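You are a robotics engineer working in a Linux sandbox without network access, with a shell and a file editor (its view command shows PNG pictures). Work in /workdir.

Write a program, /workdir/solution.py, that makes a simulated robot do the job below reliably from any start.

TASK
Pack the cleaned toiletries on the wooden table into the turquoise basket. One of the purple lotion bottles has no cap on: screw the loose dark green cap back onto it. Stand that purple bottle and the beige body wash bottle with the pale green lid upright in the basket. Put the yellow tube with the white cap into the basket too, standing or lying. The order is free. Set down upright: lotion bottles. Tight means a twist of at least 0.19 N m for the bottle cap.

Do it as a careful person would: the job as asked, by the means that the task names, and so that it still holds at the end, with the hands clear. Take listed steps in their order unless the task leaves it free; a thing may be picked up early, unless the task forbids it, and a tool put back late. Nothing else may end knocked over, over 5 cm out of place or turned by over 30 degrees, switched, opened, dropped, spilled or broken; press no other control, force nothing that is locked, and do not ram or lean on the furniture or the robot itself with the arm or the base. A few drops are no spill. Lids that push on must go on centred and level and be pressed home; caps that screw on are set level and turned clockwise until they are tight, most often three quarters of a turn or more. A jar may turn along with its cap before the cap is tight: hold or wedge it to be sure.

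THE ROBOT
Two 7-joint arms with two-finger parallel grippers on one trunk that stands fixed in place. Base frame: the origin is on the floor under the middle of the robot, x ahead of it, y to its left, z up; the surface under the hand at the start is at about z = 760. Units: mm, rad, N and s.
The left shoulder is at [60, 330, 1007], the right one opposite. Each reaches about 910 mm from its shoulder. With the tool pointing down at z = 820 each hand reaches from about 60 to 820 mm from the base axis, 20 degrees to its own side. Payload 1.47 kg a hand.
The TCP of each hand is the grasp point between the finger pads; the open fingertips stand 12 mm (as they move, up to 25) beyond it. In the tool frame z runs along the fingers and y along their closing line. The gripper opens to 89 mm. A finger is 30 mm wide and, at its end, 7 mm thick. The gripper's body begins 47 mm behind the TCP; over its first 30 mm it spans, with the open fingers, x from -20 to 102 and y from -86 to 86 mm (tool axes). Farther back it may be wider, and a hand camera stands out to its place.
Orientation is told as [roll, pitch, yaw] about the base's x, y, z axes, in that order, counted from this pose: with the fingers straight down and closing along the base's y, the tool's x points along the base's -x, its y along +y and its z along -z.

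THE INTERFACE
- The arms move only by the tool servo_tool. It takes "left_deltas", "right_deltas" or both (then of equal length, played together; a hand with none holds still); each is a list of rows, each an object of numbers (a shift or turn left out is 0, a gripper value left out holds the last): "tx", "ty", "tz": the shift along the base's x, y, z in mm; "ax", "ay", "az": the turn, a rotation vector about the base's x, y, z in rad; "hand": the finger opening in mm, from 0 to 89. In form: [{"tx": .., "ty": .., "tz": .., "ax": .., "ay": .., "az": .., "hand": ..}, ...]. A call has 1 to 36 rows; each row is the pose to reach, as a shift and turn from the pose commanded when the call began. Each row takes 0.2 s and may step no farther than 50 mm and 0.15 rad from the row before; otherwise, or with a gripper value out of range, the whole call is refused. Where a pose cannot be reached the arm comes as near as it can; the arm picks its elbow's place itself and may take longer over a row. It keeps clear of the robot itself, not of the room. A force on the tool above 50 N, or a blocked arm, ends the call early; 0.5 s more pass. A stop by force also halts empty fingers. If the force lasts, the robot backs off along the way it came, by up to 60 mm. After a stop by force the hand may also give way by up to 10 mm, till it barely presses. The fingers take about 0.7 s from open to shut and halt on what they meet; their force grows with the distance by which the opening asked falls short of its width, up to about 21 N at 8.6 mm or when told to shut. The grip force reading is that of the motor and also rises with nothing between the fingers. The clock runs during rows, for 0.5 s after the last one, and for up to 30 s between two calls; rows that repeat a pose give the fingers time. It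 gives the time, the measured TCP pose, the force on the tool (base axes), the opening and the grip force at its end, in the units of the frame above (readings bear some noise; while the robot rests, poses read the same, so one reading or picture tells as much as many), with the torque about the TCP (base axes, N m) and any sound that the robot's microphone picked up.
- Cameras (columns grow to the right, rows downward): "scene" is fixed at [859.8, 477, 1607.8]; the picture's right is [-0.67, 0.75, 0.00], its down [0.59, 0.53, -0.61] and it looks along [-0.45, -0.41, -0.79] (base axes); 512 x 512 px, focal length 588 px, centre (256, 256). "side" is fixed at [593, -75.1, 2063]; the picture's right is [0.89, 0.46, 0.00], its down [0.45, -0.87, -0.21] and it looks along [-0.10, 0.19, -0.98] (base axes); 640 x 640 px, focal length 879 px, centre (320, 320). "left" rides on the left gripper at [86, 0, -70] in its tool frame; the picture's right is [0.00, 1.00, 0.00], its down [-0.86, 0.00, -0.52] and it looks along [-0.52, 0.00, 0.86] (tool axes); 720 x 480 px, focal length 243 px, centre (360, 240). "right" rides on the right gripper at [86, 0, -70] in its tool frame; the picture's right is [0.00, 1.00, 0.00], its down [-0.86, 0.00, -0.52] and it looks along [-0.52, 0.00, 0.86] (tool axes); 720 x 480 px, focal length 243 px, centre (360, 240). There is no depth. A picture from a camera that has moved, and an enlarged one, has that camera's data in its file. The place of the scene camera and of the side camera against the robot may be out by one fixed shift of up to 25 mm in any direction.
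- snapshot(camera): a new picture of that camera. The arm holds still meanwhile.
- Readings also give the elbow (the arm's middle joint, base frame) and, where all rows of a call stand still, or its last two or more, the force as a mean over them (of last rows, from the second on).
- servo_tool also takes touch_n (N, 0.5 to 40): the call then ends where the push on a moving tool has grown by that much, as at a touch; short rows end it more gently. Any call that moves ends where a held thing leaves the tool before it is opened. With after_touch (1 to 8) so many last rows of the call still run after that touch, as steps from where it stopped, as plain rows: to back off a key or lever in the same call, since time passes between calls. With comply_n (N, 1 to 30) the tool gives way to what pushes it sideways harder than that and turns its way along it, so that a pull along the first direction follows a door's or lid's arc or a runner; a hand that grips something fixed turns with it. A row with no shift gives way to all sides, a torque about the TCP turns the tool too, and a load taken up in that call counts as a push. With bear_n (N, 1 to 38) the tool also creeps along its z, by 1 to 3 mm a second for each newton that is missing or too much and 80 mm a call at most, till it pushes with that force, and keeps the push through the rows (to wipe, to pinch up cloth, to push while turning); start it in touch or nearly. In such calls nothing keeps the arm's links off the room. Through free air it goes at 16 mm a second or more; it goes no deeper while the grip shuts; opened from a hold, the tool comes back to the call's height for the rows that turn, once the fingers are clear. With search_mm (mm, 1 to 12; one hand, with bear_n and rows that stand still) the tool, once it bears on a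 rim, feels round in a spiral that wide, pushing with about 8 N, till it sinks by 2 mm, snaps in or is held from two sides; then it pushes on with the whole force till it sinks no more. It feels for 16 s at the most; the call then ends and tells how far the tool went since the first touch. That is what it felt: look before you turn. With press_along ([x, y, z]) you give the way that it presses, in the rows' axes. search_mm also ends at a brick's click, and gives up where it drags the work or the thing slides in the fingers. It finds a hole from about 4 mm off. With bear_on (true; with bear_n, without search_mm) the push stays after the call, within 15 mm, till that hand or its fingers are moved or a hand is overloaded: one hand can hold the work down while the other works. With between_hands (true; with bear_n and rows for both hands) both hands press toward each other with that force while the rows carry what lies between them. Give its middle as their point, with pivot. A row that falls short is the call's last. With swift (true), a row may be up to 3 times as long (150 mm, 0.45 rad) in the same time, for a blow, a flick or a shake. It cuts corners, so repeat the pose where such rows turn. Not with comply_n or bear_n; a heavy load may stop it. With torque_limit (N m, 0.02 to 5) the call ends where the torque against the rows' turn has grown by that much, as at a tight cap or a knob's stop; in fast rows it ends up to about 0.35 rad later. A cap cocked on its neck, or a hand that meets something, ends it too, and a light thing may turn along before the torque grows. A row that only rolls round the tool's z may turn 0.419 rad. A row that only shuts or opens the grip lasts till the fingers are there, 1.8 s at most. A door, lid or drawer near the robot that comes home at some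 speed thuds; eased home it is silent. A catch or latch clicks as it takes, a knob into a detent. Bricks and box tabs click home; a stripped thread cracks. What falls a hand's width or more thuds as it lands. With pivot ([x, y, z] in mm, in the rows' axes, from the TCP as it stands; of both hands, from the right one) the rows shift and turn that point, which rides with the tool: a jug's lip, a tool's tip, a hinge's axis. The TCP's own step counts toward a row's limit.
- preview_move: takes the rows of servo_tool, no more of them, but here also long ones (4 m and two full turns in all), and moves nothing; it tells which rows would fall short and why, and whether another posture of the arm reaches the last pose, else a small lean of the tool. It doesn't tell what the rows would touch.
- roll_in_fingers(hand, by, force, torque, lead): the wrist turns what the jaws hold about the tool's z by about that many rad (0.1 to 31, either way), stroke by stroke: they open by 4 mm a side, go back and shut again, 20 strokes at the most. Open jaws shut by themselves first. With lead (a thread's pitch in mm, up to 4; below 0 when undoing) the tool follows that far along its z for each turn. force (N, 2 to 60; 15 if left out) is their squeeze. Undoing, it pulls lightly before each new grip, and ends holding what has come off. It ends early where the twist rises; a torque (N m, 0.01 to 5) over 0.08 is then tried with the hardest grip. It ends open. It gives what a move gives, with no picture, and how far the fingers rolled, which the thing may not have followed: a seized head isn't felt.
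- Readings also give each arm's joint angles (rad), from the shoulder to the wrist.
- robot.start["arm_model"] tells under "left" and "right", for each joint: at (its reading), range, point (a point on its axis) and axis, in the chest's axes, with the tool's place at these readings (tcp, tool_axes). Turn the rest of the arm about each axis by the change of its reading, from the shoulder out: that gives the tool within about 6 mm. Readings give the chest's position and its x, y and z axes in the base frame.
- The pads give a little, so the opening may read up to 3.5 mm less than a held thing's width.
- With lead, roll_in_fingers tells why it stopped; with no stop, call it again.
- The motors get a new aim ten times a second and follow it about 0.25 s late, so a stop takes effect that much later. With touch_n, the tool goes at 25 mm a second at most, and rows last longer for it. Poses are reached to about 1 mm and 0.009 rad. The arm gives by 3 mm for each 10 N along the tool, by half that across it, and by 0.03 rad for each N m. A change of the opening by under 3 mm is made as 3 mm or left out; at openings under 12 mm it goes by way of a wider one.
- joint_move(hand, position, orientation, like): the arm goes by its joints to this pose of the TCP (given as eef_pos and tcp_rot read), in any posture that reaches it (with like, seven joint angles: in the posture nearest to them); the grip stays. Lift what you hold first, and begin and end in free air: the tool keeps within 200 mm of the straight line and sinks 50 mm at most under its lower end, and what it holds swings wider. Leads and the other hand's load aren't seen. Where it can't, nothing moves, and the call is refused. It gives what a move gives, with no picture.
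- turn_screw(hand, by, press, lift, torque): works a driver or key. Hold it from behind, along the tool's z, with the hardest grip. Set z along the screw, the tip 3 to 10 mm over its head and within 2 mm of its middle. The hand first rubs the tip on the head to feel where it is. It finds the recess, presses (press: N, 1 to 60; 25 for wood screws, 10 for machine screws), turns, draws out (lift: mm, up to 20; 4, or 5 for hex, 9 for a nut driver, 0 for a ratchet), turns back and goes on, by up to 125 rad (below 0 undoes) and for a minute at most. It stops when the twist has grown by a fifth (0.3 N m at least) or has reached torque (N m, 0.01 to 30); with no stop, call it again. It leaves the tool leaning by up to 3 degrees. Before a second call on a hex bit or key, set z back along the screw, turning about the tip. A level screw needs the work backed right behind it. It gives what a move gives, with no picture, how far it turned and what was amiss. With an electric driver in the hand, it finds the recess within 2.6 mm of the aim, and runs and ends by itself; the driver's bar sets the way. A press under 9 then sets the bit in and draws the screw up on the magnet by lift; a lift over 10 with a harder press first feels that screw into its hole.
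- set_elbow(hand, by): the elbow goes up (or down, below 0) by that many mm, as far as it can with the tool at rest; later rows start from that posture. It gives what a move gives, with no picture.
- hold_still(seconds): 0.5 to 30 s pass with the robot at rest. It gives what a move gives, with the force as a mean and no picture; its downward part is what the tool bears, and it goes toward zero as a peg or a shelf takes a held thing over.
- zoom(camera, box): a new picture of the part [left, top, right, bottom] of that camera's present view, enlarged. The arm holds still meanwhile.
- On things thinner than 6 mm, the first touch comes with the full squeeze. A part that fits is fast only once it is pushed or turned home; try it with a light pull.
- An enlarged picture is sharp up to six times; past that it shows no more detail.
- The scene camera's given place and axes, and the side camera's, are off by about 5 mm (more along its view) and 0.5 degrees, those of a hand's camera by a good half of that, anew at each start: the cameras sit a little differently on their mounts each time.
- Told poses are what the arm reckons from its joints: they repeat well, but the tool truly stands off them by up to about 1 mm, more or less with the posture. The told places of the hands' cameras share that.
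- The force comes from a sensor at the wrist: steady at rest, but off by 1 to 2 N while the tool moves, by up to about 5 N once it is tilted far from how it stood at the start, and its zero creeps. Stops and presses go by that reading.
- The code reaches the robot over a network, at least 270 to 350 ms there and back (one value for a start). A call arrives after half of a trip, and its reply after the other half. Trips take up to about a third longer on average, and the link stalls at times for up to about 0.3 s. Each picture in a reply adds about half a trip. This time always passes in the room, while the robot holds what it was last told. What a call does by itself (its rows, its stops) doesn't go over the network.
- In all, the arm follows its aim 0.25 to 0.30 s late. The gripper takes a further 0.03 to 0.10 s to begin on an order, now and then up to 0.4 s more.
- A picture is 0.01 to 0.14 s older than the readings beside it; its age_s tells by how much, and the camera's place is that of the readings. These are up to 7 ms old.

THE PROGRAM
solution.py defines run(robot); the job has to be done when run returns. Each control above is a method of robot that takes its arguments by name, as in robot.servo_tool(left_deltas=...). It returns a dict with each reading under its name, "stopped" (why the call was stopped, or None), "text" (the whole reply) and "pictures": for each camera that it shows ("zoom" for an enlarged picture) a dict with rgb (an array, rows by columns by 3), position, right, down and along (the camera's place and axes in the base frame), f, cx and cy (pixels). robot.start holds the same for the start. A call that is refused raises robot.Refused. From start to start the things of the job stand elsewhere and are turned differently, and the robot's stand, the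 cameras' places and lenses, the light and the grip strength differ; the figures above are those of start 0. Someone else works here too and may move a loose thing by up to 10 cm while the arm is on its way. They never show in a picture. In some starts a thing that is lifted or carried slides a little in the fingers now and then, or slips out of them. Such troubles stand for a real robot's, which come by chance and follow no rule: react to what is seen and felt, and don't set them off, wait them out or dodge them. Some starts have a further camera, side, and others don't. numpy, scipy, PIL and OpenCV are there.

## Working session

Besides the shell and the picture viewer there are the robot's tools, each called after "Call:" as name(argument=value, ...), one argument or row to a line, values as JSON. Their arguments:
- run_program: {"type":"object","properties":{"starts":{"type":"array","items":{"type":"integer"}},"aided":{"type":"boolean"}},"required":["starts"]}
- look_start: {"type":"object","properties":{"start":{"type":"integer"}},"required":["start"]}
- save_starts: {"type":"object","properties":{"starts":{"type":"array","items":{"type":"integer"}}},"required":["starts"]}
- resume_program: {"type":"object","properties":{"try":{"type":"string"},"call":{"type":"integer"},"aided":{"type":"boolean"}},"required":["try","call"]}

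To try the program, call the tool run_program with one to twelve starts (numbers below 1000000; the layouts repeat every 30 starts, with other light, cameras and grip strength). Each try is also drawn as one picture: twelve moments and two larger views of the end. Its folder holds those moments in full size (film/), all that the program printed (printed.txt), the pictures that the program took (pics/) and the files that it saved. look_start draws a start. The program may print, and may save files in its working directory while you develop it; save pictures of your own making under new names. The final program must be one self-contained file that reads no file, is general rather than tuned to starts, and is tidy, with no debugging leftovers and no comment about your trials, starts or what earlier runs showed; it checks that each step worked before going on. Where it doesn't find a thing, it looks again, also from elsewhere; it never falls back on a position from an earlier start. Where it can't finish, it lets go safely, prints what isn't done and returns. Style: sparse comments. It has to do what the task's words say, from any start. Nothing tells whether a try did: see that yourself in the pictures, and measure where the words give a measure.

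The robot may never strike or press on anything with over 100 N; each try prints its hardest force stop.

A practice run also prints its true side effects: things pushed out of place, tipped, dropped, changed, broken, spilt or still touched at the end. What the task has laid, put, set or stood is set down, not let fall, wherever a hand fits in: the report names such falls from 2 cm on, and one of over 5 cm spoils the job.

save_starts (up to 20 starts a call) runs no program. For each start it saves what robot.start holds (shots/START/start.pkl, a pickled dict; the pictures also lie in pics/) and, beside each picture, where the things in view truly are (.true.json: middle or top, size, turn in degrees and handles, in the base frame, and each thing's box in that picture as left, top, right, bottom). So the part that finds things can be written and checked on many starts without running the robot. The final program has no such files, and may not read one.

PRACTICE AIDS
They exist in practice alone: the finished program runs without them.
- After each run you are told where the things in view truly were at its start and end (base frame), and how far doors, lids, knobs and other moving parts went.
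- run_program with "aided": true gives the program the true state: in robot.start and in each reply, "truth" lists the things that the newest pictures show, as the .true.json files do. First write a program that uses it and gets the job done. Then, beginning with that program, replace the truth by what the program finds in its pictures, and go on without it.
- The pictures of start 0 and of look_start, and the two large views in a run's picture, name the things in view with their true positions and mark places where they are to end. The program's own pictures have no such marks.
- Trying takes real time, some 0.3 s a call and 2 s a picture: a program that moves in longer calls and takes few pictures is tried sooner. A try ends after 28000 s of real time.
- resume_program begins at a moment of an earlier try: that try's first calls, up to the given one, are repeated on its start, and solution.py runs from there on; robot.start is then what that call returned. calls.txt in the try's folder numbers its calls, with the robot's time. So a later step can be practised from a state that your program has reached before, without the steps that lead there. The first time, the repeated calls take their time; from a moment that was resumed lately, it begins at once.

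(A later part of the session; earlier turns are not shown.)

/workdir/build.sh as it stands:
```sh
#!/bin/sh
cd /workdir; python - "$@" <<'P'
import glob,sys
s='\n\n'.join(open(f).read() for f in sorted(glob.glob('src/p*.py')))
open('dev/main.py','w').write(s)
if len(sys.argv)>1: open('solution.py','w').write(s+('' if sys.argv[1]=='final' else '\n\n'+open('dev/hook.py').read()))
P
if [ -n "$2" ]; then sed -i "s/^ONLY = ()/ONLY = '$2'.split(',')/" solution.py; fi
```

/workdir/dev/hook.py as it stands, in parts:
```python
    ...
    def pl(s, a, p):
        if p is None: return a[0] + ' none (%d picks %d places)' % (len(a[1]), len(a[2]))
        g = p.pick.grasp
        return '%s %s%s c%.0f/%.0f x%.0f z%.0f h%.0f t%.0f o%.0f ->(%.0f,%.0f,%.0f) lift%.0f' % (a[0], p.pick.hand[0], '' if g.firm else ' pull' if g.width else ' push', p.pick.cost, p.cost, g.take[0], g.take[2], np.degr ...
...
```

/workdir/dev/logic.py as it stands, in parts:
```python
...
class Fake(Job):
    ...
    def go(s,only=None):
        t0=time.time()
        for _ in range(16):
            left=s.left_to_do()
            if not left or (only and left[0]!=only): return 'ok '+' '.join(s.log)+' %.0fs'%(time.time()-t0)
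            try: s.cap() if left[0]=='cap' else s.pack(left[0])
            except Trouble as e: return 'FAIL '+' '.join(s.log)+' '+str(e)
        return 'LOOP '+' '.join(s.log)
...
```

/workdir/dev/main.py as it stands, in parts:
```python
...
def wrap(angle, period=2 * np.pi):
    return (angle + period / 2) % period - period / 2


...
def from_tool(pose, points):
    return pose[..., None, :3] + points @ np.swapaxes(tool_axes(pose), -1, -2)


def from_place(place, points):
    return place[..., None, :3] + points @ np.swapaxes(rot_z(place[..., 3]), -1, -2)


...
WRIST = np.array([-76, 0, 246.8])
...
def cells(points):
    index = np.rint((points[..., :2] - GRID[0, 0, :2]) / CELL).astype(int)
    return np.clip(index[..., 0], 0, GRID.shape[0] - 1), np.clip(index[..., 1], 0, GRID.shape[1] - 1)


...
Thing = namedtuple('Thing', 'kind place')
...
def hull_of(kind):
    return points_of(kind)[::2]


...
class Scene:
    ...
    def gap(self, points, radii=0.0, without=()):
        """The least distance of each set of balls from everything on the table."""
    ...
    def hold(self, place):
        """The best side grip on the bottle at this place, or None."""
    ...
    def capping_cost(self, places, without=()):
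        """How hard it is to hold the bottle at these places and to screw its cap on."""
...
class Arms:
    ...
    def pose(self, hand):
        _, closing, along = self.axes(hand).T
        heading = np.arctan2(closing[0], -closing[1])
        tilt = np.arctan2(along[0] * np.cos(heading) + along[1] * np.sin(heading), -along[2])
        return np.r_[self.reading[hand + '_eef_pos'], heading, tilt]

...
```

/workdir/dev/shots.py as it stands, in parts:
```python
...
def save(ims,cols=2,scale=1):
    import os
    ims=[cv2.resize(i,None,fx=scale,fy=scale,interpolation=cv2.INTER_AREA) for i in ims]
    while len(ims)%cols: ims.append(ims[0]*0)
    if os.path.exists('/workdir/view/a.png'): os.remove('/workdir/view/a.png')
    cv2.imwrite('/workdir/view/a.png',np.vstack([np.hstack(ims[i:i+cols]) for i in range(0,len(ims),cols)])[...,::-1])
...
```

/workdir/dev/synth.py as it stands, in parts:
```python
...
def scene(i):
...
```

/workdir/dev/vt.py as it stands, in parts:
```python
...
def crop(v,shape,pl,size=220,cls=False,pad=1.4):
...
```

```bash
cd /workdir/dev && cat > st2.py <<'E'
import sys
from logic import *
class F2(Fake):
    def screw(s):
        sc=s.scene; p=sc.things['bottle'].place; h=sc.hold(p)
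        g=sc.gap(from_tool(h.pose[None],-WRIST[None]),58,('bottle',))[0]
        s.log.append('[(%.0f %.0f) h%.0f c%.0f wg%.0f]'%(*p[:2],np.degrees(wrap(h.pose[3])),sc.capping_cost(p[None])[0],g))
        Fake.screw(s)
for seed in map(int,sys.argv[2:]):
    rng=np.random.default_rng(seed); i=int(sys.argv[1]); sc=scene(i)
    for _ in range(200):
        d=np.r_[rng.uniform(-60,60,2),0,rng.uniform(-.15,.15)]; pl=sc.things['basket'].place+d
        o=from_place(pl,hull_of('basket'))
        if sc.gap(o,0,('basket',))>5 and sc.edge[cells(o)].min()>0: break
    else: d*=0; pl=sc.things['basket'].place
    sc.things['basket']=Thing('basket',pl)
    print(i,seed,np.round(pl[:2]),F2(sc).go(),flush=True)
E
(python st2.py 26 $(seq 0 7) > /tmp/n1.txt & python st2.py 26 $(seq 8 15) > /tmp/n2.txt; wait); cat /tmp/n1.txt /tmp/n2.txt
```

```text
26 0 [492. 109.] ok t:lB(c11) w:lB(c5) c:lT(c1) b:rT(c54) [(420 -60) h124 c22 wg79] SCREW b:lB(c3) 3s
26 1 [477. 191.] ok t:lB(c13) w:lB(c5) b:rT(c29) [(690 -150) h102 c12 wg16] SCREW b:lB(c5) 2s
26 2 [447. 113.] ok t:lB(c11) w:lB(c5) b:rT(c23) [(660 -90) h102 c9 wg23] SCREW b:lB(c4) 2s
26 3 [426. 105.] ok t:lB(c11) w:lB(c5) b:rT(c16) [(660 -150) h102 c6 wg33] SCREW b:lB(c4) 2s
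26 4 [529. 138.] ok t:lB(c11) w:lB(c5) c:lT(c1) b:lT(c15) [(540 -90) h147 c6 wg81] SCREW b:rB(c5) 3s
26 5 [513. 174.] ok t:lB(c11) w:lB(c5) b:lT(c55) [(480 0) h147 c24 wg111] SCREW b:rB(c8) 2s
26 6 [481. 118.] ok t:lB(c11) w:lB(c5) b:rT(c36) [(690 -150) h102 c16 wg13] SCREW b:lB(c4) 2s
26 7 [491. 185.] ok t:lB(c11) w:lB(c5) c:lT(c1) b:lT(c12) [(540 -30) h170 c4 wg95] SCREW b:lB(c6) 4s
26 8 [455. 195.] ok t:lB(c11) w:lB(c5) b:rT(c26) [(690 -150) h102 c11 wg32] SCREW b:lB(c3) 2s
26 9 [520. 111.] ok t:lB(c11) w:lB(c5) c:lT(c1) b:lT(c27) [(480 -90) h147 c12 wg122] SCREW b:rB(c5) 3s
26 10 [531. 102.] ok t:lB(c11) w:lB(c5) c:lT(c1) b:lT(c28) [(540 -120) h147 c13 wg79] SCREW b:rB(c5) 3s
26 11 [431. 137.] ok t:lB(c11) w:lB(c5) b:rT(c16) [(660 -150) h102 c6 wg26] SCREW b:lB(c4) 2s
26 12 [446. 191.] ok t:lB(c11) w:lB(c5) b:rT(c19) [(660 -150) h102 c8 wg16] SCREW b:lB(c3) 2s
26 13 [520. 180.] ok t:lB(c11) w:lB(c5) b:lT(c54) [(480 0) h147 c23 wg118] SCREW b:rB(c8) 2s
26 14 [516. 120.] ok t:lB(c11) w:lB(c5) c:lT(c1) b:lT(c27) [(480 -90) h147 c12 wg119] SCREW b:rB(c5) 3s
26 15 [499. 175.] ok t:lB(c11) w:lB(c5) b:lT(c50) [(480 0) h147 c22 wg97] SCREW b:lB(c7) 2s
```

```bash
cd /workdir && awk 'length>120' src/*.py; ./build.sh final && cp solution.py dev/version_D.py && rm -rf dev/src_D && cp -r src dev/src_D && python -m pyflakes solution.py 2>&1 | head; python -c "import solution; print('ok')"; tail -12 solution.py; python -c "print([s%30 for s in (5006,5014,5025,5056,5088,5120,5151,5182,5214,5237)])"
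```

```text
python3.13: No module named pyflakes
ok
                    tries[step] += 5
                lost = True
        with suppress(Trouble):
            self.let_go()
            self.survey()


def run(robot):
    job = Job(robot)
    job.work()
    left = job.left_to_do()
    print('Not done: ' + ', '.join(left) if left else 'All is packed, and the cap is tight.')
[26, 4, 15, 16, 18, 20, 21, 22, 24, 17]
```

Call:
run_program(
  starts=[5006,5014,5025,5056,5088,5120,5151,5182,5214,5237],
)

```text
start 5006: the program ran to its end; ended at 344 s after 170 calls; force stops 0; side effects: plum bottle was dropped, not set down; picture: runs/037_start5006/film.png
truly, at the start (base frame, mm): slim lotion bottle middle [652.0, -150.0, 840.0], turned 147.0 degrees; basket top [476.0, 137.0, 764.0], turned -84.0 degrees; body wash bottle middle [255.0, -106.0, 821.0], turned -30.0 degrees; sun lotion tube middle [741.0, 103.0, 774.0], turned 19.0 degrees; plastic basket middle [476.0, 137.0, 800.0], turned -84.0 degrees; body wash bottle lid middle [255.0, -106.0, 889.0], turned to -0.0 degrees (shut 0.0, open 150.0); bottle cap middle [390.0, -100.0, 775.0], turned -90.0 degrees; wipes pack flap middle [427.0, -353.0, 797.0], turned to -0.0 degrees (shut 0.0, open 176.0); wet wipe middle [428.0, -358.0, 783.0], its own corners [[508.0, -292.0, 783.0], [330.0, -322.0, 783.0], [337.0, -359.0, 784.0], [514.0, -329.0, 784.0]], 66% lying open; wipes pack middle [427.0, -354.0, 778.0], turned -170.0 degrees
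truly, at the end (base frame, mm): slim lotion bottle middle [451.0, 211.0, 843.0], turned -112.0 degrees; basket top [477.0, 138.0, 764.0], turned -84.0 degrees; body wash bottle middle [513.0, 81.0, 824.0], turned -104.0 degrees; sun lotion tube middle [475.0, 138.0, 777.0], turned -24.0 degrees; plastic basket middle [477.0, 138.0, 800.0], turned -84.0 degrees; bottle cap middle [451.0, 211.0, 923.0], turned -147.0 degrees; wipes pack flap middle [427.0, -353.0, 797.0], turned to -0.0 degrees (shut 0.0, open 176.0); wet wipe middle [428.0, -358.0, 783.0], its own corners [[508.0, -292.0, 783.0], [330.0, -322.0, 783.0], [337.0, -359.0, 784.0], [514.0, -329.0, 784.0]], 66% lying open; wipes pack middle [427.0, -354.0, 778.0], turned -170.0 degrees; body wash bottle lid middle [513.0, 81.0, 892.0], turned to -0.0 degrees (shut 0.0, open 150.0)
truly, parts that move: body wash bottle lid turns from 0 (shut) to 150 (open) degrees: -0 at the start, -0 to -0 on the way, -0 at the end; wipes pack flap turns from 0 (shut) to 176 (open) degrees: -0 at the start, -0 to -0 on the way, -0 at the end; shampoo bottle lid turns from 0 (shut) to 150 (open) degrees: -0 at the start, -0 to -0 on the way, -0 at the end
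All is packed, and the cap is tight.

start 5014: the program ran to its end; ended at 343 s after 166 calls; force stops 0; side effects: none; picture: runs/037_start5014/film.png
truly, at the start (base frame, mm): slim lotion bottle middle [762.0, 5.0, 840.0], turned 57.0 degrees; basket top [799.0, 235.0, 764.0], turned 178.0 degrees; body wash bottle middle [486.0, -11.0, 821.0], turned 153.0 degrees; sun lotion tube middle [697.0, -153.0, 774.0], turned 51.0 degrees; plastic basket middle [799.0, 235.0, 800.0], turned 178.0 degrees; body wash bottle lid middle [486.0, -11.0, 889.0], turned to -0.0 degrees (shut 0.0, open 150.0); bottle cap middle [540.0, -200.0, 775.0], turned -90.0 degrees
truly, at the end (base frame, mm): slim lotion bottle middle [860.0, 262.0, 843.0], turned 174.0 degrees; basket top [799.0, 235.0, 764.0], turned 178.0 degrees; body wash bottle middle [736.0, 207.0, 824.0], turned 166.0 degrees; sun lotion tube middle [805.0, 230.0, 777.0], turned 59.0 degrees; plastic basket middle [799.0, 235.0, 800.0], turned 178.0 degrees; wipes pack flap middle [577.0, -453.0, 797.0], turned to -0.0 degrees (shut 0.0, open 176.0); wet wipe middle [578.0, -458.0, 783.0], its own corners [[658.0, -392.0, 783.0], [480.0, -422.0, 783.0], [487.0, -459.0, 784.0], [664.0, -429.0, 784.0]], 66% lying open; wipes pack middle [577.0, -453.0, 778.0], turned -170.0 degrees
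truly, parts that move: body wash bottle lid turns from 0 (shut) to 150 (open) degrees: -0 at the start, -0 to -0 on the way, -0 at the end; wipes pack flap turns from 0 (shut) to 176 (open) degrees: -0 at the start, -0 to -0 on the way, -0 at the end; shampoo bottle lid turns from 0 (shut) to 150 (open) degrees: -0 at the start, -0 to -0 on the way, -0 at the end; soap pump slides from 0 (shut) to 13 (open) mm: -0 at the start, -0 to -0 on the way, -0 at the end
All is packed, and the cap is tight.

start 5025: the program ran to its end; ended at 380 s after 170 calls; force stops 0; side effects: none; picture: runs/037_start5025/film.png
truly, at the start (base frame, mm): slim lotion bottle middle [642.0, -163.0, 840.0], turned -96.0 degrees; basket top [708.0, 186.0, 764.0], turned -43.0 degrees; body wash bottle middle [502.0, 115.0, 821.0], turned 114.0 degrees; sun lotion tube middle [749.0, -67.0, 774.0], turned -179.0 degrees; plastic basket middle [708.0, 186.0, 800.0], turned -43.0 degrees; body wash bottle lid middle [502.0, 115.0, 889.0], turned to -0.0 degrees (shut 0.0, open 150.0); bottle cap middle [540.0, -150.0, 775.0], turned -90.0 degrees; wipes pack flap middle [577.0, -403.0, 797.0], turned to -0.0 degrees (shut 0.0, open 176.0); wet wipe middle [578.0, -408.0, 783.0], its own corners [[658.0, -342.0, 783.0], [480.0, -372.0, 783.0], [487.0, -409.0, 784.0], [664.0, -379.0, 784.0]], 66% lying open; tube cap middle [749.0, -5.0, 780.0], turned -179.0 degrees
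truly, at the end (base frame, mm): slim lotion bottle middle [729.0, 124.0, 843.0], turned -24.0 degrees; basket top [708.0, 186.0, 764.0], turned -43.0 degrees; body wash bottle middle [683.0, 249.0, 824.0], turned 157.0 degrees; sun lotion tube middle [706.0, 185.0, 777.0], turned 77.0 degrees; plastic basket middle [708.0, 186.0, 800.0], turned -43.0 degrees; wipes pack flap middle [577.0, -403.0, 797.0], turned to -0.0 degrees (shut 0.0, open 176.0); wet wipe middle [578.0, -408.0, 783.0], its own corners [[658.0, -342.0, 783.0], [480.0, -372.0, 783.0], [487.0, -409.0, 784.0], [664.0, -379.0, 784.0]], 66% lying open; wipes pack middle [577.0, -403.0, 778.0], turned -170.0 degrees
truly, parts that move: body wash bottle lid turns from 0 (shut) to 150 (open) degrees: -0 at the start, -0 to -0 on the way, -0 at the end; wipes pack flap turns from 0 (shut) to 176 (open) degrees: -0 at the start, -0 to -0 on the way, -0 at the end; shampoo bottle lid turns from 0 (shut) to 150 (open) degrees: -0 at the start, -0 to -0 on the way, -0 at the end
All is packed, and the cap is tight.

start 5056: the program ran to its end; ended at 385 s after 185 calls; force stops 0; side effects: none; picture: runs/037_start5056/film.png
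truly, at the start (base frame, mm): slim lotion bottle middle [713.0, -148.0, 840.0], turned -63.0 degrees; basket top [823.0, 109.0, 764.0], turned -12.0 degrees; body wash bottle middle [414.0, 153.0, 821.0], turned 99.0 degrees; sun lotion tube middle [904.0, -249.0, 774.0], turned 110.0 degrees; plastic basket middle [823.0, 109.0, 800.0], turned -12.0 degrees; body wash bottle lid middle [414.0, 153.0, 889.0], turned to -0.0 degrees (shut 0.0, open 150.0); bottle cap middle [540.0, -200.0, 775.0], turned -90.0 degrees
truly, at the end (base frame, mm): slim lotion bottle middle [875.0, 123.0, 843.0], turned -28.0 degrees; basket top [823.0, 109.0, 764.0], turned -12.0 degrees; body wash bottle middle [750.0, 85.0, 824.0], turned 135.0 degrees; sun lotion tube middle [819.0, 90.0, 777.0], turned -130.0 degrees; plastic basket middle [823.0, 109.0, 800.0], turned -12.0 degrees; wipes pack flap middle [577.0, -453.0, 797.0], turned to -0.0 degrees (shut 0.0, open 176.0); wet wipe middle [578.0, -458.0, 783.0], its own corners [[658.0, -392.0, 783.0], [480.0, -422.0, 783.0], [487.0, -459.0, 784.0], [664.0, -429.0, 784.0]], 66% lying open; wipes pack middle [577.0, -454.0, 778.0], turned -170.0 degrees
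truly, parts that move: body wash bottle lid turns from 0 (shut) to 150 (open) degrees: -0 at the start, -0 to -0 on the way, -0 at the end; wipes pack flap turns from 0 (shut) to 176 (open) degrees: -0 at the start, -0 to -0 on the way, -0 at the end; shampoo bottle lid turns from 0 (shut) to 150 (open) degrees: -0 at the start, -0 to -0 on the way, -0 at the end
All is packed, and the cap is tight.

start 5088: the program ran to its end; ended at 383 s after 187 calls; force stops 0; side effects: none; picture: runs/037_start5088/film.png
truly, at the start (base frame, mm): slim lotion bottle middle [762.0, -71.0, 840.0], turned 100.0 degrees; basket top [826.0, 261.0, 764.0], turned -79.0 degrees; body wash bottle middle [574.0, 161.0, 821.0], turned 27.0 degrees; sun lotion tube middle [659.0, -215.0, 774.0], turned -48.0 degrees; plastic basket middle [826.0, 261.0, 800.0], turned -79.0 degrees; body wash bottle lid middle [574.0, 161.0, 889.0], turned to -0.0 degrees (shut 0.0, open 150.0); bottle cap middle [540.0, -150.0, 775.0], turned -90.0 degrees; tube cap middle [612.0, -256.0, 780.0], turned -48.0 degrees; wipes pack flap middle [577.0, -403.0, 797.0], turned to -0.0 degrees (shut 0.0, open 176.0); wet wipe middle [578.0, -408.0, 783.0], its own corners [[658.0, -342.0, 783.0], [480.0, -372.0, 783.0], [487.0, -409.0, 784.0], [664.0, -379.0, 784.0]], 66% lying open; wipes pack middle [577.0, -404.0, 778.0], turned -170.0 degrees
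truly, at the end (base frame, mm): slim lotion bottle middle [812.0, 199.0, 843.0], turned 85.0 degrees; basket top [826.0, 261.0, 764.0], turned -79.0 degrees; body wash bottle middle [836.0, 323.0, 824.0], turned 144.0 degrees; sun lotion tube middle [831.0, 262.0, 777.0], turned -123.0 degrees; plastic basket middle [826.0, 261.0, 800.0], turned -79.0 degrees; wipes pack flap middle [577.0, -403.0, 797.0], turned to -0.0 degrees (shut 0.0, open 176.0); wet wipe middle [578.0, -408.0, 783.0], its own corners [[658.0, -342.0, 783.0], [480.0, -372.0, 783.0], [487.0, -409.0, 784.0], [664.0, -379.0, 784.0]], 66% lying open; wipes pack middle [577.0, -404.0, 778.0], turned -170.0 degrees
truly, parts that move: body wash bottle lid turns from 0 (shut) to 150 (open) degrees: -0 at the start, -0 to -0 on the way, -0 at the end; wipes pack flap turns from 0 (shut) to 176 (open) degrees: -0 at the start, -0 to -0 on the way, -0 at the end; shampoo bottle lid turns from 0 (shut) to 150 (open) degrees: -0 at the start, -0 to -0 on the way, -0 at the end; soap pump slides from 0 (shut) to 13 (open) mm: -0 at the start, -0 to -0 on the way, -0 at the end
All is packed, and the cap is tight.

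start 5120: the program ran to its end; ended at 337 s after 157 calls; force stops 0; side effects: none; picture: runs/037_start5120/film.png
truly, at the start (base frame, mm): slim lotion bottle middle [695.0, -152.0, 840.0], turned -59.0 degrees; basket top [665.0, 190.0, 764.0], turned 103.0 degrees; body wash bottle middle [385.0, -126.0, 821.0], turned 93.0 degrees; sun lotion tube middle [796.0, -33.0, 774.0], turned -58.0 degrees; plastic basket middle [665.0, 190.0, 800.0], turned 103.0 degrees; body wash bottle lid middle [385.0, -126.0, 889.0], turned to -0.0 degrees (shut 0.0, open 150.0); bottle cap middle [540.0, -200.0, 775.0], turned -90.0 degrees; tube cap middle [743.0, -65.0, 780.0], turned -58.0 degrees
truly, at the end (base frame, mm): slim lotion bottle middle [631.0, 201.0, 843.0], turned -108.0 degrees; basket top [665.0, 190.0, 764.0], turned 104.0 degrees; body wash bottle middle [668.0, 256.0, 824.0], turned 164.0 degrees; sun lotion tube middle [677.0, 163.0, 777.0], turned -31.0 degrees; plastic basket middle [665.0, 190.0, 800.0], turned 104.0 degrees; bottle cap middle [631.0, 201.0, 923.0], turned -99.0 degrees; wipes pack flap middle [577.0, -453.0, 797.0], turned to -0.0 degrees (shut 0.0, open 176.0); wet wipe middle [578.0, -458.0, 783.0], its own corners [[658.0, -392.0, 783.0], [480.0, -422.0, 783.0], [487.0, -459.0, 784.0], [664.0, -429.0, 784.0]], 66% lying open; wipes pack middle [577.0, -453.0, 778.0], turned -170.0 degrees; body wash bottle lid middle [668.0, 256.0, 892.0], turned to -0.0 degrees (shut 0.0, open 150.0)
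truly, parts that move: body wash bottle lid turns from 0 (shut) to 150 (open) degrees: -0 at the start, -0 to -0 on the way, -0 at the end; wipes pack flap turns from 0 (shut) to 176 (open) degrees: -0 at the start, -0 to -0 on the way, -0 at the end; shampoo bottle lid turns from 0 (shut) to 150 (open) degrees: -0 at the start, -0 to -0 on the way, -0 at the end
All is packed, and the cap is tight.

start 5151: the program ran to its end; ended at 341 s after 172 calls; force stops 0; side effects: none; picture: runs/037_start5151/film.png
truly, at the start (base frame, mm): slim lotion bottle middle [804.0, -78.0, 840.0], turned 52.0 degrees; basket top [621.0, 376.0, 764.0], turned 20.0 degrees; body wash bottle middle [579.0, 188.0, 821.0], turned -131.0 degrees; sun lotion tube middle [706.0, 105.0, 774.0], turned -18.0 degrees; plastic basket middle [621.0, 376.0, 800.0], turned 20.0 degrees; body wash bottle lid middle [579.0, 188.0, 889.0], turned to -0.0 degrees (shut 0.0, open 150.0); wipes pack flap middle [527.0, -353.0, 797.0], turned to -0.0 degrees (shut 0.0, open 176.0); wet wipe middle [528.0, -358.0, 783.0], its own corners [[608.0, -292.0, 783.0], [430.0, -322.0, 783.0], [437.0, -359.0, 784.0], [614.0, -329.0, 784.0]], 66% lying open; wipes pack middle [527.0, -354.0, 778.0], turned -170.0 degrees
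truly, at the end (base frame, mm): slim lotion bottle middle [665.0, 421.0, 843.0], turned 7.0 degrees; basket top [621.0, 376.0, 764.0], turned 20.0 degrees; body wash bottle middle [572.0, 327.0, 824.0], turned -175.0 degrees; sun lotion tube middle [620.0, 375.0, 777.0], turned 82.0 degrees; plastic basket middle [621.0, 376.0, 800.0], turned 20.0 degrees; body wash bottle lid middle [572.0, 327.0, 892.0], turned to -0.0 degrees (shut 0.0, open 150.0); wipes pack flap middle [527.0, -353.0, 797.0], turned to -0.0 degrees (shut 0.0, open 176.0); bottle cap middle [665.0, 421.0, 923.0], turned 156.0 degrees; wet wipe middle [528.0, -358.0, 783.0], its own corners [[608.0, -292.0, 783.0], [430.0, -322.0, 783.0], [437.0, -359.0, 784.0], [614.0, -329.0, 784.0]], 66% lying open; wipes pack middle [527.0, -354.0, 778.0], turned -170.0 degrees
truly, parts that move: body wash bottle lid turns from 0 (shut) to 150 (open) degrees: -0 at the start, -0 to -0 on the way, -0 at the end; wipes pack flap turns from 0 (shut) to 176 (open) degrees: -0 at the start, -0 to -0 on the way, -0 at the end; shampoo bottle lid turns from 0 (shut) to 150 (open) degrees: -0 at the start, -0 to -0 on the way, -0 at the end
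All is packed, and the cap is tight.

start 5182: the program ran to its end; ended at 407 s after 184 calls; force stops 0; side effects: none; picture: runs/037_start5182/film.png
truly, at the start (base frame, mm): slim lotion bottle middle [718.0, 7.0, 840.0], turned 58.0 degrees; basket top [715.0, 186.0, 764.0], turned 179.0 degrees; body wash bottle middle [623.0, -173.0, 821.0], turned 53.0 degrees; sun lotion tube middle [751.0, -97.0, 774.0], turned -92.0 degrees; plastic basket middle [715.0, 186.0, 800.0], turned 179.0 degrees; body wash bottle lid middle [623.0, -173.0, 889.0], turned to -0.0 degrees (shut 0.0, open 150.0); bottle cap middle [490.0, -200.0, 775.0], turned -90.0 degrees
truly, at the end (base frame, mm): slim lotion bottle middle [775.0, 216.0, 843.0], turned 180.0 degrees; basket top [715.0, 186.0, 764.0], turned 179.0 degrees; body wash bottle middle [654.0, 150.0, 824.0], turned 175.0 degrees; sun lotion tube middle [723.0, 179.0, 777.0], turned -121.0 degrees; plastic basket middle [715.0, 186.0, 800.0], turned 179.0 degrees; wipes pack flap middle [527.0, -453.0, 797.0], turned to -0.0 degrees (shut 0.0, open 176.0); wet wipe middle [528.0, -458.0, 783.0], its own corners [[608.0, -392.0, 783.0], [430.0, -422.0, 783.0], [437.0, -459.0, 784.0], [614.0, -429.0, 784.0]], 66% lying open; wipes pack middle [527.0, -453.0, 778.0], turned -170.0 degrees
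truly, parts that move: body wash bottle lid turns from 0 (shut) to 150 (open) degrees: -0 at the start, -0 to -0 on the way, -0 at the end; wipes pack flap turns from 0 (shut) to 176 (open) degrees: -0 at the start, -0 to -0 on the way, -0 at the end; shampoo bottle lid turns from 0 (shut) to 150 (open) degrees: -0 at the start, -0 to -0 on the way, -0 at the end; soap pump slides from 0 (shut) to 13 (open) mm: -0 at the start, -0 to -0 on the way, -0 at the end
All is packed, and the cap is tight.

start 5214: the program ran to its end; ended at 373 s after 186 calls; force stops 0; side effects: none; picture: runs/037_start5214/film.png
truly, at the start (base frame, mm): slim lotion bottle middle [600.0, -201.0, 840.0], turned -106.0 degrees; basket top [631.0, 337.0, 764.0], turned 167.0 degrees; body wash bottle middle [582.0, 69.0, 821.0], turned 171.0 degrees; sun lotion tube middle [760.0, -67.0, 774.0], turned -3.0 degrees; plastic basket middle [631.0, 337.0, 800.0], turned 167.0 degrees; body wash bottle lid middle [582.0, 69.0, 889.0], turned to -0.0 degrees (shut 0.0, open 150.0); bottle cap middle [490.0, -100.0, 775.0], turned -90.0 degrees; wipes pack flap middle [527.0, -353.0, 797.0], turned to -0.0 degrees (shut 0.0, open 176.0); wet wipe middle [528.0, -358.0, 783.0], its own corners [[608.0, -292.0, 783.0], [430.0, -322.0, 783.0], [437.0, -359.0, 784.0], [614.0, -329.0, 784.0]], 66% lying open; wipes pack middle [527.0, -354.0, 778.0], turned -170.0 degrees
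truly, at the end (base frame, mm): slim lotion bottle middle [693.0, 359.0, 843.0], turned -15.0 degrees; basket top [631.0, 337.0, 764.0], turned 167.0 degrees; body wash bottle middle [566.0, 321.0, 824.0], turned 149.0 degrees; sun lotion tube middle [632.0, 336.0, 777.0], turned 47.0 degrees; plastic basket middle [631.0, 337.0, 800.0], turned 167.0 degrees; body wash bottle lid middle [566.0, 321.0, 892.0], turned to -0.0 degrees (shut 0.0, open 150.0); wipes pack flap middle [527.0, -353.0, 797.0], turned to -0.0 degrees (shut 0.0, open 176.0); wet wipe middle [528.0, -358.0, 783.0], its own corners [[608.0, -292.0, 783.0], [430.0, -322.0, 783.0], [437.0, -359.0, 784.0], [614.0, -329.0, 784.0]], 66% lying open; wipes pack middle [527.0, -354.0, 778.0], turned -170.0 degrees; bottle cap middle [693.0, 359.0, 923.0], turned -43.0 degrees
truly, parts that move: body wash bottle lid turns from 0 (shut) to 150 (open) degrees: -0 at the start, -0 to -0 on the way, -0 at the end; wipes pack flap turns from 0 (shut) to 176 (open) degrees: -0 at the start, -0 to -0 on the way, -0 at the end; shampoo bottle lid turns from 0 (shut) to 150 (open) degrees: -0 at the start, -0 to -0 on the way, -0 at the end; soap pump slides from 0 (shut) to 13 (open) mm: -0 at the start, -0 to -0 on the way, -0 at the end
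All is packed, and the cap is tight.

start 5237: the program ran to its end; ended at 460 s after 233 calls; force stops 0; side effects: none; picture: runs/037_start5237/film.png
truly, at the start (base frame, mm): slim lotion bottle middle [694.0, -279.0, 840.0], turned -91.0 degrees; basket top [750.0, 167.0, 764.0], turned 136.0 degrees; body wash bottle middle [442.0, -41.0, 821.0], turned 57.0 degrees; sun lotion tube middle [910.0, 18.0, 774.0], turned 146.0 degrees; plastic basket middle [750.0, 167.0, 800.0], turned 136.0 degrees; body wash bottle lid middle [442.0, -41.0, 889.0], turned to -0.0 degrees (shut 0.0, open 150.0)
truly, at the end (base frame, mm): slim lotion bottle middle [746.0, 112.0, 843.0], turned -168.0 degrees; basket top [716.0, 175.0, 764.0], turned 135.0 degrees; body wash bottle middle [694.0, 240.0, 824.0], turned -18.0 degrees; sun lotion tube middle [714.0, 178.0, 777.0], turned 75.0 degrees; plastic basket middle [716.0, 175.0, 800.0], turned 135.0 degrees; wipes pack flap middle [577.0, -453.0, 797.0], turned to -0.0 degrees (shut 0.0, open 176.0); wet wipe middle [578.0, -458.0, 783.0], its own corners [[658.0, -392.0, 783.0], [480.0, -422.0, 783.0], [487.0, -459.0, 784.0], [664.0, -429.0, 784.0]], 66% lying open; wipes pack middle [577.0, -454.0, 778.0], turned -170.0 degrees
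truly, parts that move: body wash bottle lid turns from 0 (shut) to 150 (open) degrees: -0 at the start, -0 to -0 on the way, -0 at the end; wipes pack flap turns from 0 (shut) to 176 (open) degrees: -0 at the start, -0 to -0 on the way, -0 at the end; shampoo bottle lid turns from 0 (shut) to 150 (open) degrees: -0 at the start, -0 to -0 on the way, -0 at the end
All is packed, and the cap is tight.
```

View /workdir/runs/037_start5006/film.png

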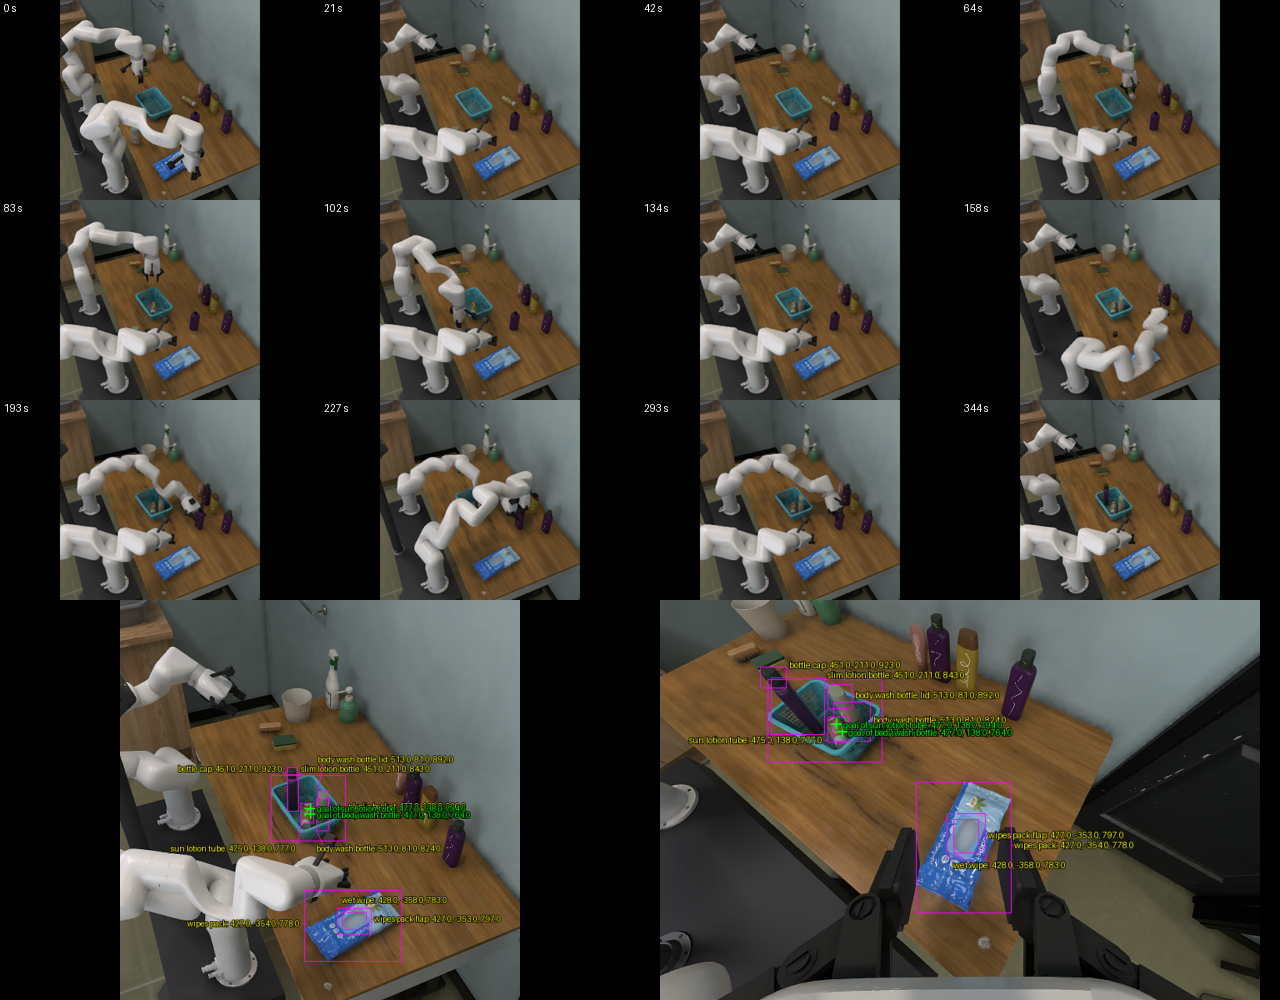

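```bash
cd /workdir/runs/037_start5006 && ls . film pics | head -80; cat printed.txt; cut -c1-170 calls.txt | head -180; grep -rl "plum" /workdir/runs/*/*.txt /workdir/shots/*/pics/*.json 2>/dev/null | head
```

```text
.:
calls.txt
film
film.png
pics
printed.txt
solution.py

film:
00_0s.png
01_21s.png
02_42s.png
03_64s.png
04_83s.png
05_102s.png
06_134s.png
07_158s.png
08_193s.png
09_227s.png
10_293s.png
11_344s.png

pics:
000_left.json
000_left.png
000_right.json
000_right.png
000_scene.json
000_scene.png
000_side.json
000_side.png
005_left.json
005_left.png
008_left.json
008_left.png
011_left.json
011_left.png
013_right.json
013_right.png
016_right.json
016_right.png
019_right.json
019_right.png
023_left.json
023_left.png
026_left.json
026_left.png
028_left.json
028_left.png
034_left.json
034_left.png
038_left.json
038_left.png
041_left.json
041_left.png
045_left.json
045_left.png
052_left.json
052_left.png
056_left.json
056_left.png
058_left.json
058_left.png
061_left.json
061_left.png
067_left.json
067_left.png
070_left.json
070_left.png
074_left.json
074_left.png
077_left.json
077_left.png
080_left.json
080_left.png
084_left.json
084_left.png
090_left.json
090_left.png
095_right.json
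All is packed, and the cap is tight.
1 2.6 s joint_move
2 7.8 s joint_move
3 11.2 s joint_move
4 11.4 s snapshot
5 15.5 s joint_move
6 15.8 s snapshot
7 20.6 s joint_move
8 20.9 s snapshot
9 24.0 s joint_move
10 24.3 s snapshot
11 27.5 s joint_move
12 27.8 s snapshot
13 32.6 s joint_move
14 32.9 s snapshot
15 42.3 s servo_tool
16 46.1 s joint_move
17 46.4 s snapshot
18 50.3 s servo_tool
19 50.6 s snapshot
20 54.0 s servo_tool
21 54.3 s snapshot
22 56.8 s servo_tool
23 58.3 s servo_tool
24 58.6 s preview_move
25 60.5 s servo_tool
26 60.8 s snapshot
27 61.3 s preview_move
28 63.7 s servo_tool
29 64.1 s snapshot
30 64.6 s preview_move
31 66.4 s servo_tool
32 66.7 s snapshot
33 67.3 s preview_move
34 69.3 s servo_tool
35 69.7 s snapshot
36 72.2 s servo_tool
37 75.8 s servo_tool
38 77.4 s servo_tool
39 82.6 s servo_tool
40 83.0 s snapshot
41 85.0 s servo_tool
42 88.8 s joint_move
43 89.1 s snapshot
44 91.0 s servo_tool
45 91.3 s snapshot
46 96.2 s servo_tool
47 96.5 s snapshot
48 98.3 s servo_tool
49 100.0 s servo_tool
50 100.3 s preview_move
51 101.9 s servo_tool
52 102.2 s snapshot
53 102.8 s preview_move
54 104.4 s servo_tool
55 104.7 s snapshot
56 105.3 s preview_move
57 108.0 s servo_tool
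58 108.3 s snapshot
59 108.9 s preview_move
60 110.6 s servo_tool
61 110.9 s snapshot
62 111.5 s preview_move
63 113.2 s servo_tool
64 113.5 s snapshot
65 114.0 s preview_move
66 115.5 s servo_tool
67 115.9 s snapshot
68 119.6 s servo_tool
69 125.0 s servo_tool
70 126.5 s servo_tool
71 130.3 s servo_tool
72 130.7 s snapshot
73 133.6 s joint_move
74 135.0 s servo_tool
75 139.4 s joint_move
76 139.7 s snapshot
77 141.6 s servo_tool
78 141.9 s snapshot
79 147.3 s servo_tool
80 147.6 s snapshot
81 149.4 s servo_tool
82 151.0 s servo_tool
83 151.3 s preview_move
84 154.9 s servo_tool
85 155.2 s snapshot
86 155.7 s preview_move
87 158.3 s servo_tool
88 158.7 s snapshot
89 159.3 s preview_move
90 162.6 s servo_tool
91 162.8 s snapshot
92 164.2 s servo_tool
93 168.2 s servo_tool
94 169.7 s servo_tool
95 173.6 s servo_tool
96 173.9 s snapshot
97 177.8 s joint_move
98 179.3 s servo_tool
99 183.8 s joint_move
100 184.2 s snapshot
101 186.5 s servo_tool
102 186.8 s snapshot
103 192.6 s servo_tool
104 192.8 s snapshot
105 194.8 s servo_tool
106 196.4 s servo_tool
107 199.1 s joint_move
108 199.5 s snapshot
109 202.4 s servo_tool
110 202.7 s snapshot
111 206.2 s servo_tool
112 206.5 s snapshot
113 208.4 s servo_tool
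114 209.8 s servo_tool
115 210.1 s preview_move
116 212.1 s servo_tool
117 212.4 s preview_move
118 214.5 s servo_tool
119 214.8 s preview_move
120 217.0 s servo_tool
121 217.3 s preview_move
122 218.9 s servo_tool
123 220.3 s servo_tool
124 226.8 s servo_tool
125 263.6 s roll_in_fingers
126 265.9 s servo_tool
127 268.9 s joint_move
128 270.3 s servo_tool
129 273.6 s servo_tool
130 277.9 s joint_move
131 279.5 s servo_tool
132 282.6 s joint_move
133 282.9 s snapshot
134 284.6 s servo_tool
135 284.9 s snapshot
136 290.7 s servo_tool
137 291.1 s snapshot
138 293.4 s servo_tool
139 295.0 s servo_tool
140 295.4 s preview_move
141 297.4 s servo_tool
142 297.7 s snapshot
143 298.2 s preview_move
144 301.1 s servo_tool
145 301.4 s snapshot
146 301.9 s preview_move
147 304.4 s servo_tool
148 304.7 s snapshot
149 305.3 s preview_move
150 307.2 s servo_tool
151 307.5 s snapshot
152 308.0 s preview_move
153 310.9 s servo_tool
154 311.3 s snapshot
155 311.8 s preview_move
156 313.1 s servo_tool
157 313.4 s snapshot
158 317.1 s servo_tool
159 322.1 s servo_tool
160 323.5 s servo_tool
161 327.5 s servo_tool
162 327.9 s snapshot
163 331.7 s joint_move
164 333.3 s servo_tool
165 333.6 s snapshot
166 335.6 s joint_move
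167 336.0 s snapshot
168 338.1 s joint_move
169 338.4 s snapshot
170 343.5 s joint_move
```

```bash
cd /workdir/runs/037_start5006 && python - <<'E'
from PIL import Image
import glob
fs=['film/06_134s.png','film/07_158s.png','film/08_193s.png','film/09_227s.png','film/10_293s.png','film/11_344s.png']
ims=[Image.open(f).convert('RGB') for f in fs]; print(ims[0].size)
w,h=ims[0].size
box=(int(w*.35),int(h*.3),int(w*.95),int(h*.8))
out=Image.new('RGB',(3*540,2*450))
for k,im in enumerate(ims): out.paste(im.crop(box).resize((540,450),Image.LANCZOS),(k%3*540,k//3*450))
out.save('/workdir/view/a.png')
E
ls pics | grep png | tail -32 | tr '\n' ' '; grep -rhi "plum" /workdir/start0 /workdir/shots --include=*.json --include=*.txt | head -3
```

```text
(640, 400)
070_left.png 074_left.png 077_left.png 080_left.png 084_left.png 090_left.png 095_right.png 098_right.png 100_right.png 106_right.png 110_right.png 113_right.png 119_right.png 124_right.png 126_right.png 129_right.png 133_right.png 135_right.png 138_right.png 163_left.png 165_left.png 167_left.png 173_left.png 176_left.png 179_left.png 182_left.png 186_left.png 189_left.png 195_left.png 198_left.png 200_left.png 202_left.png 
```

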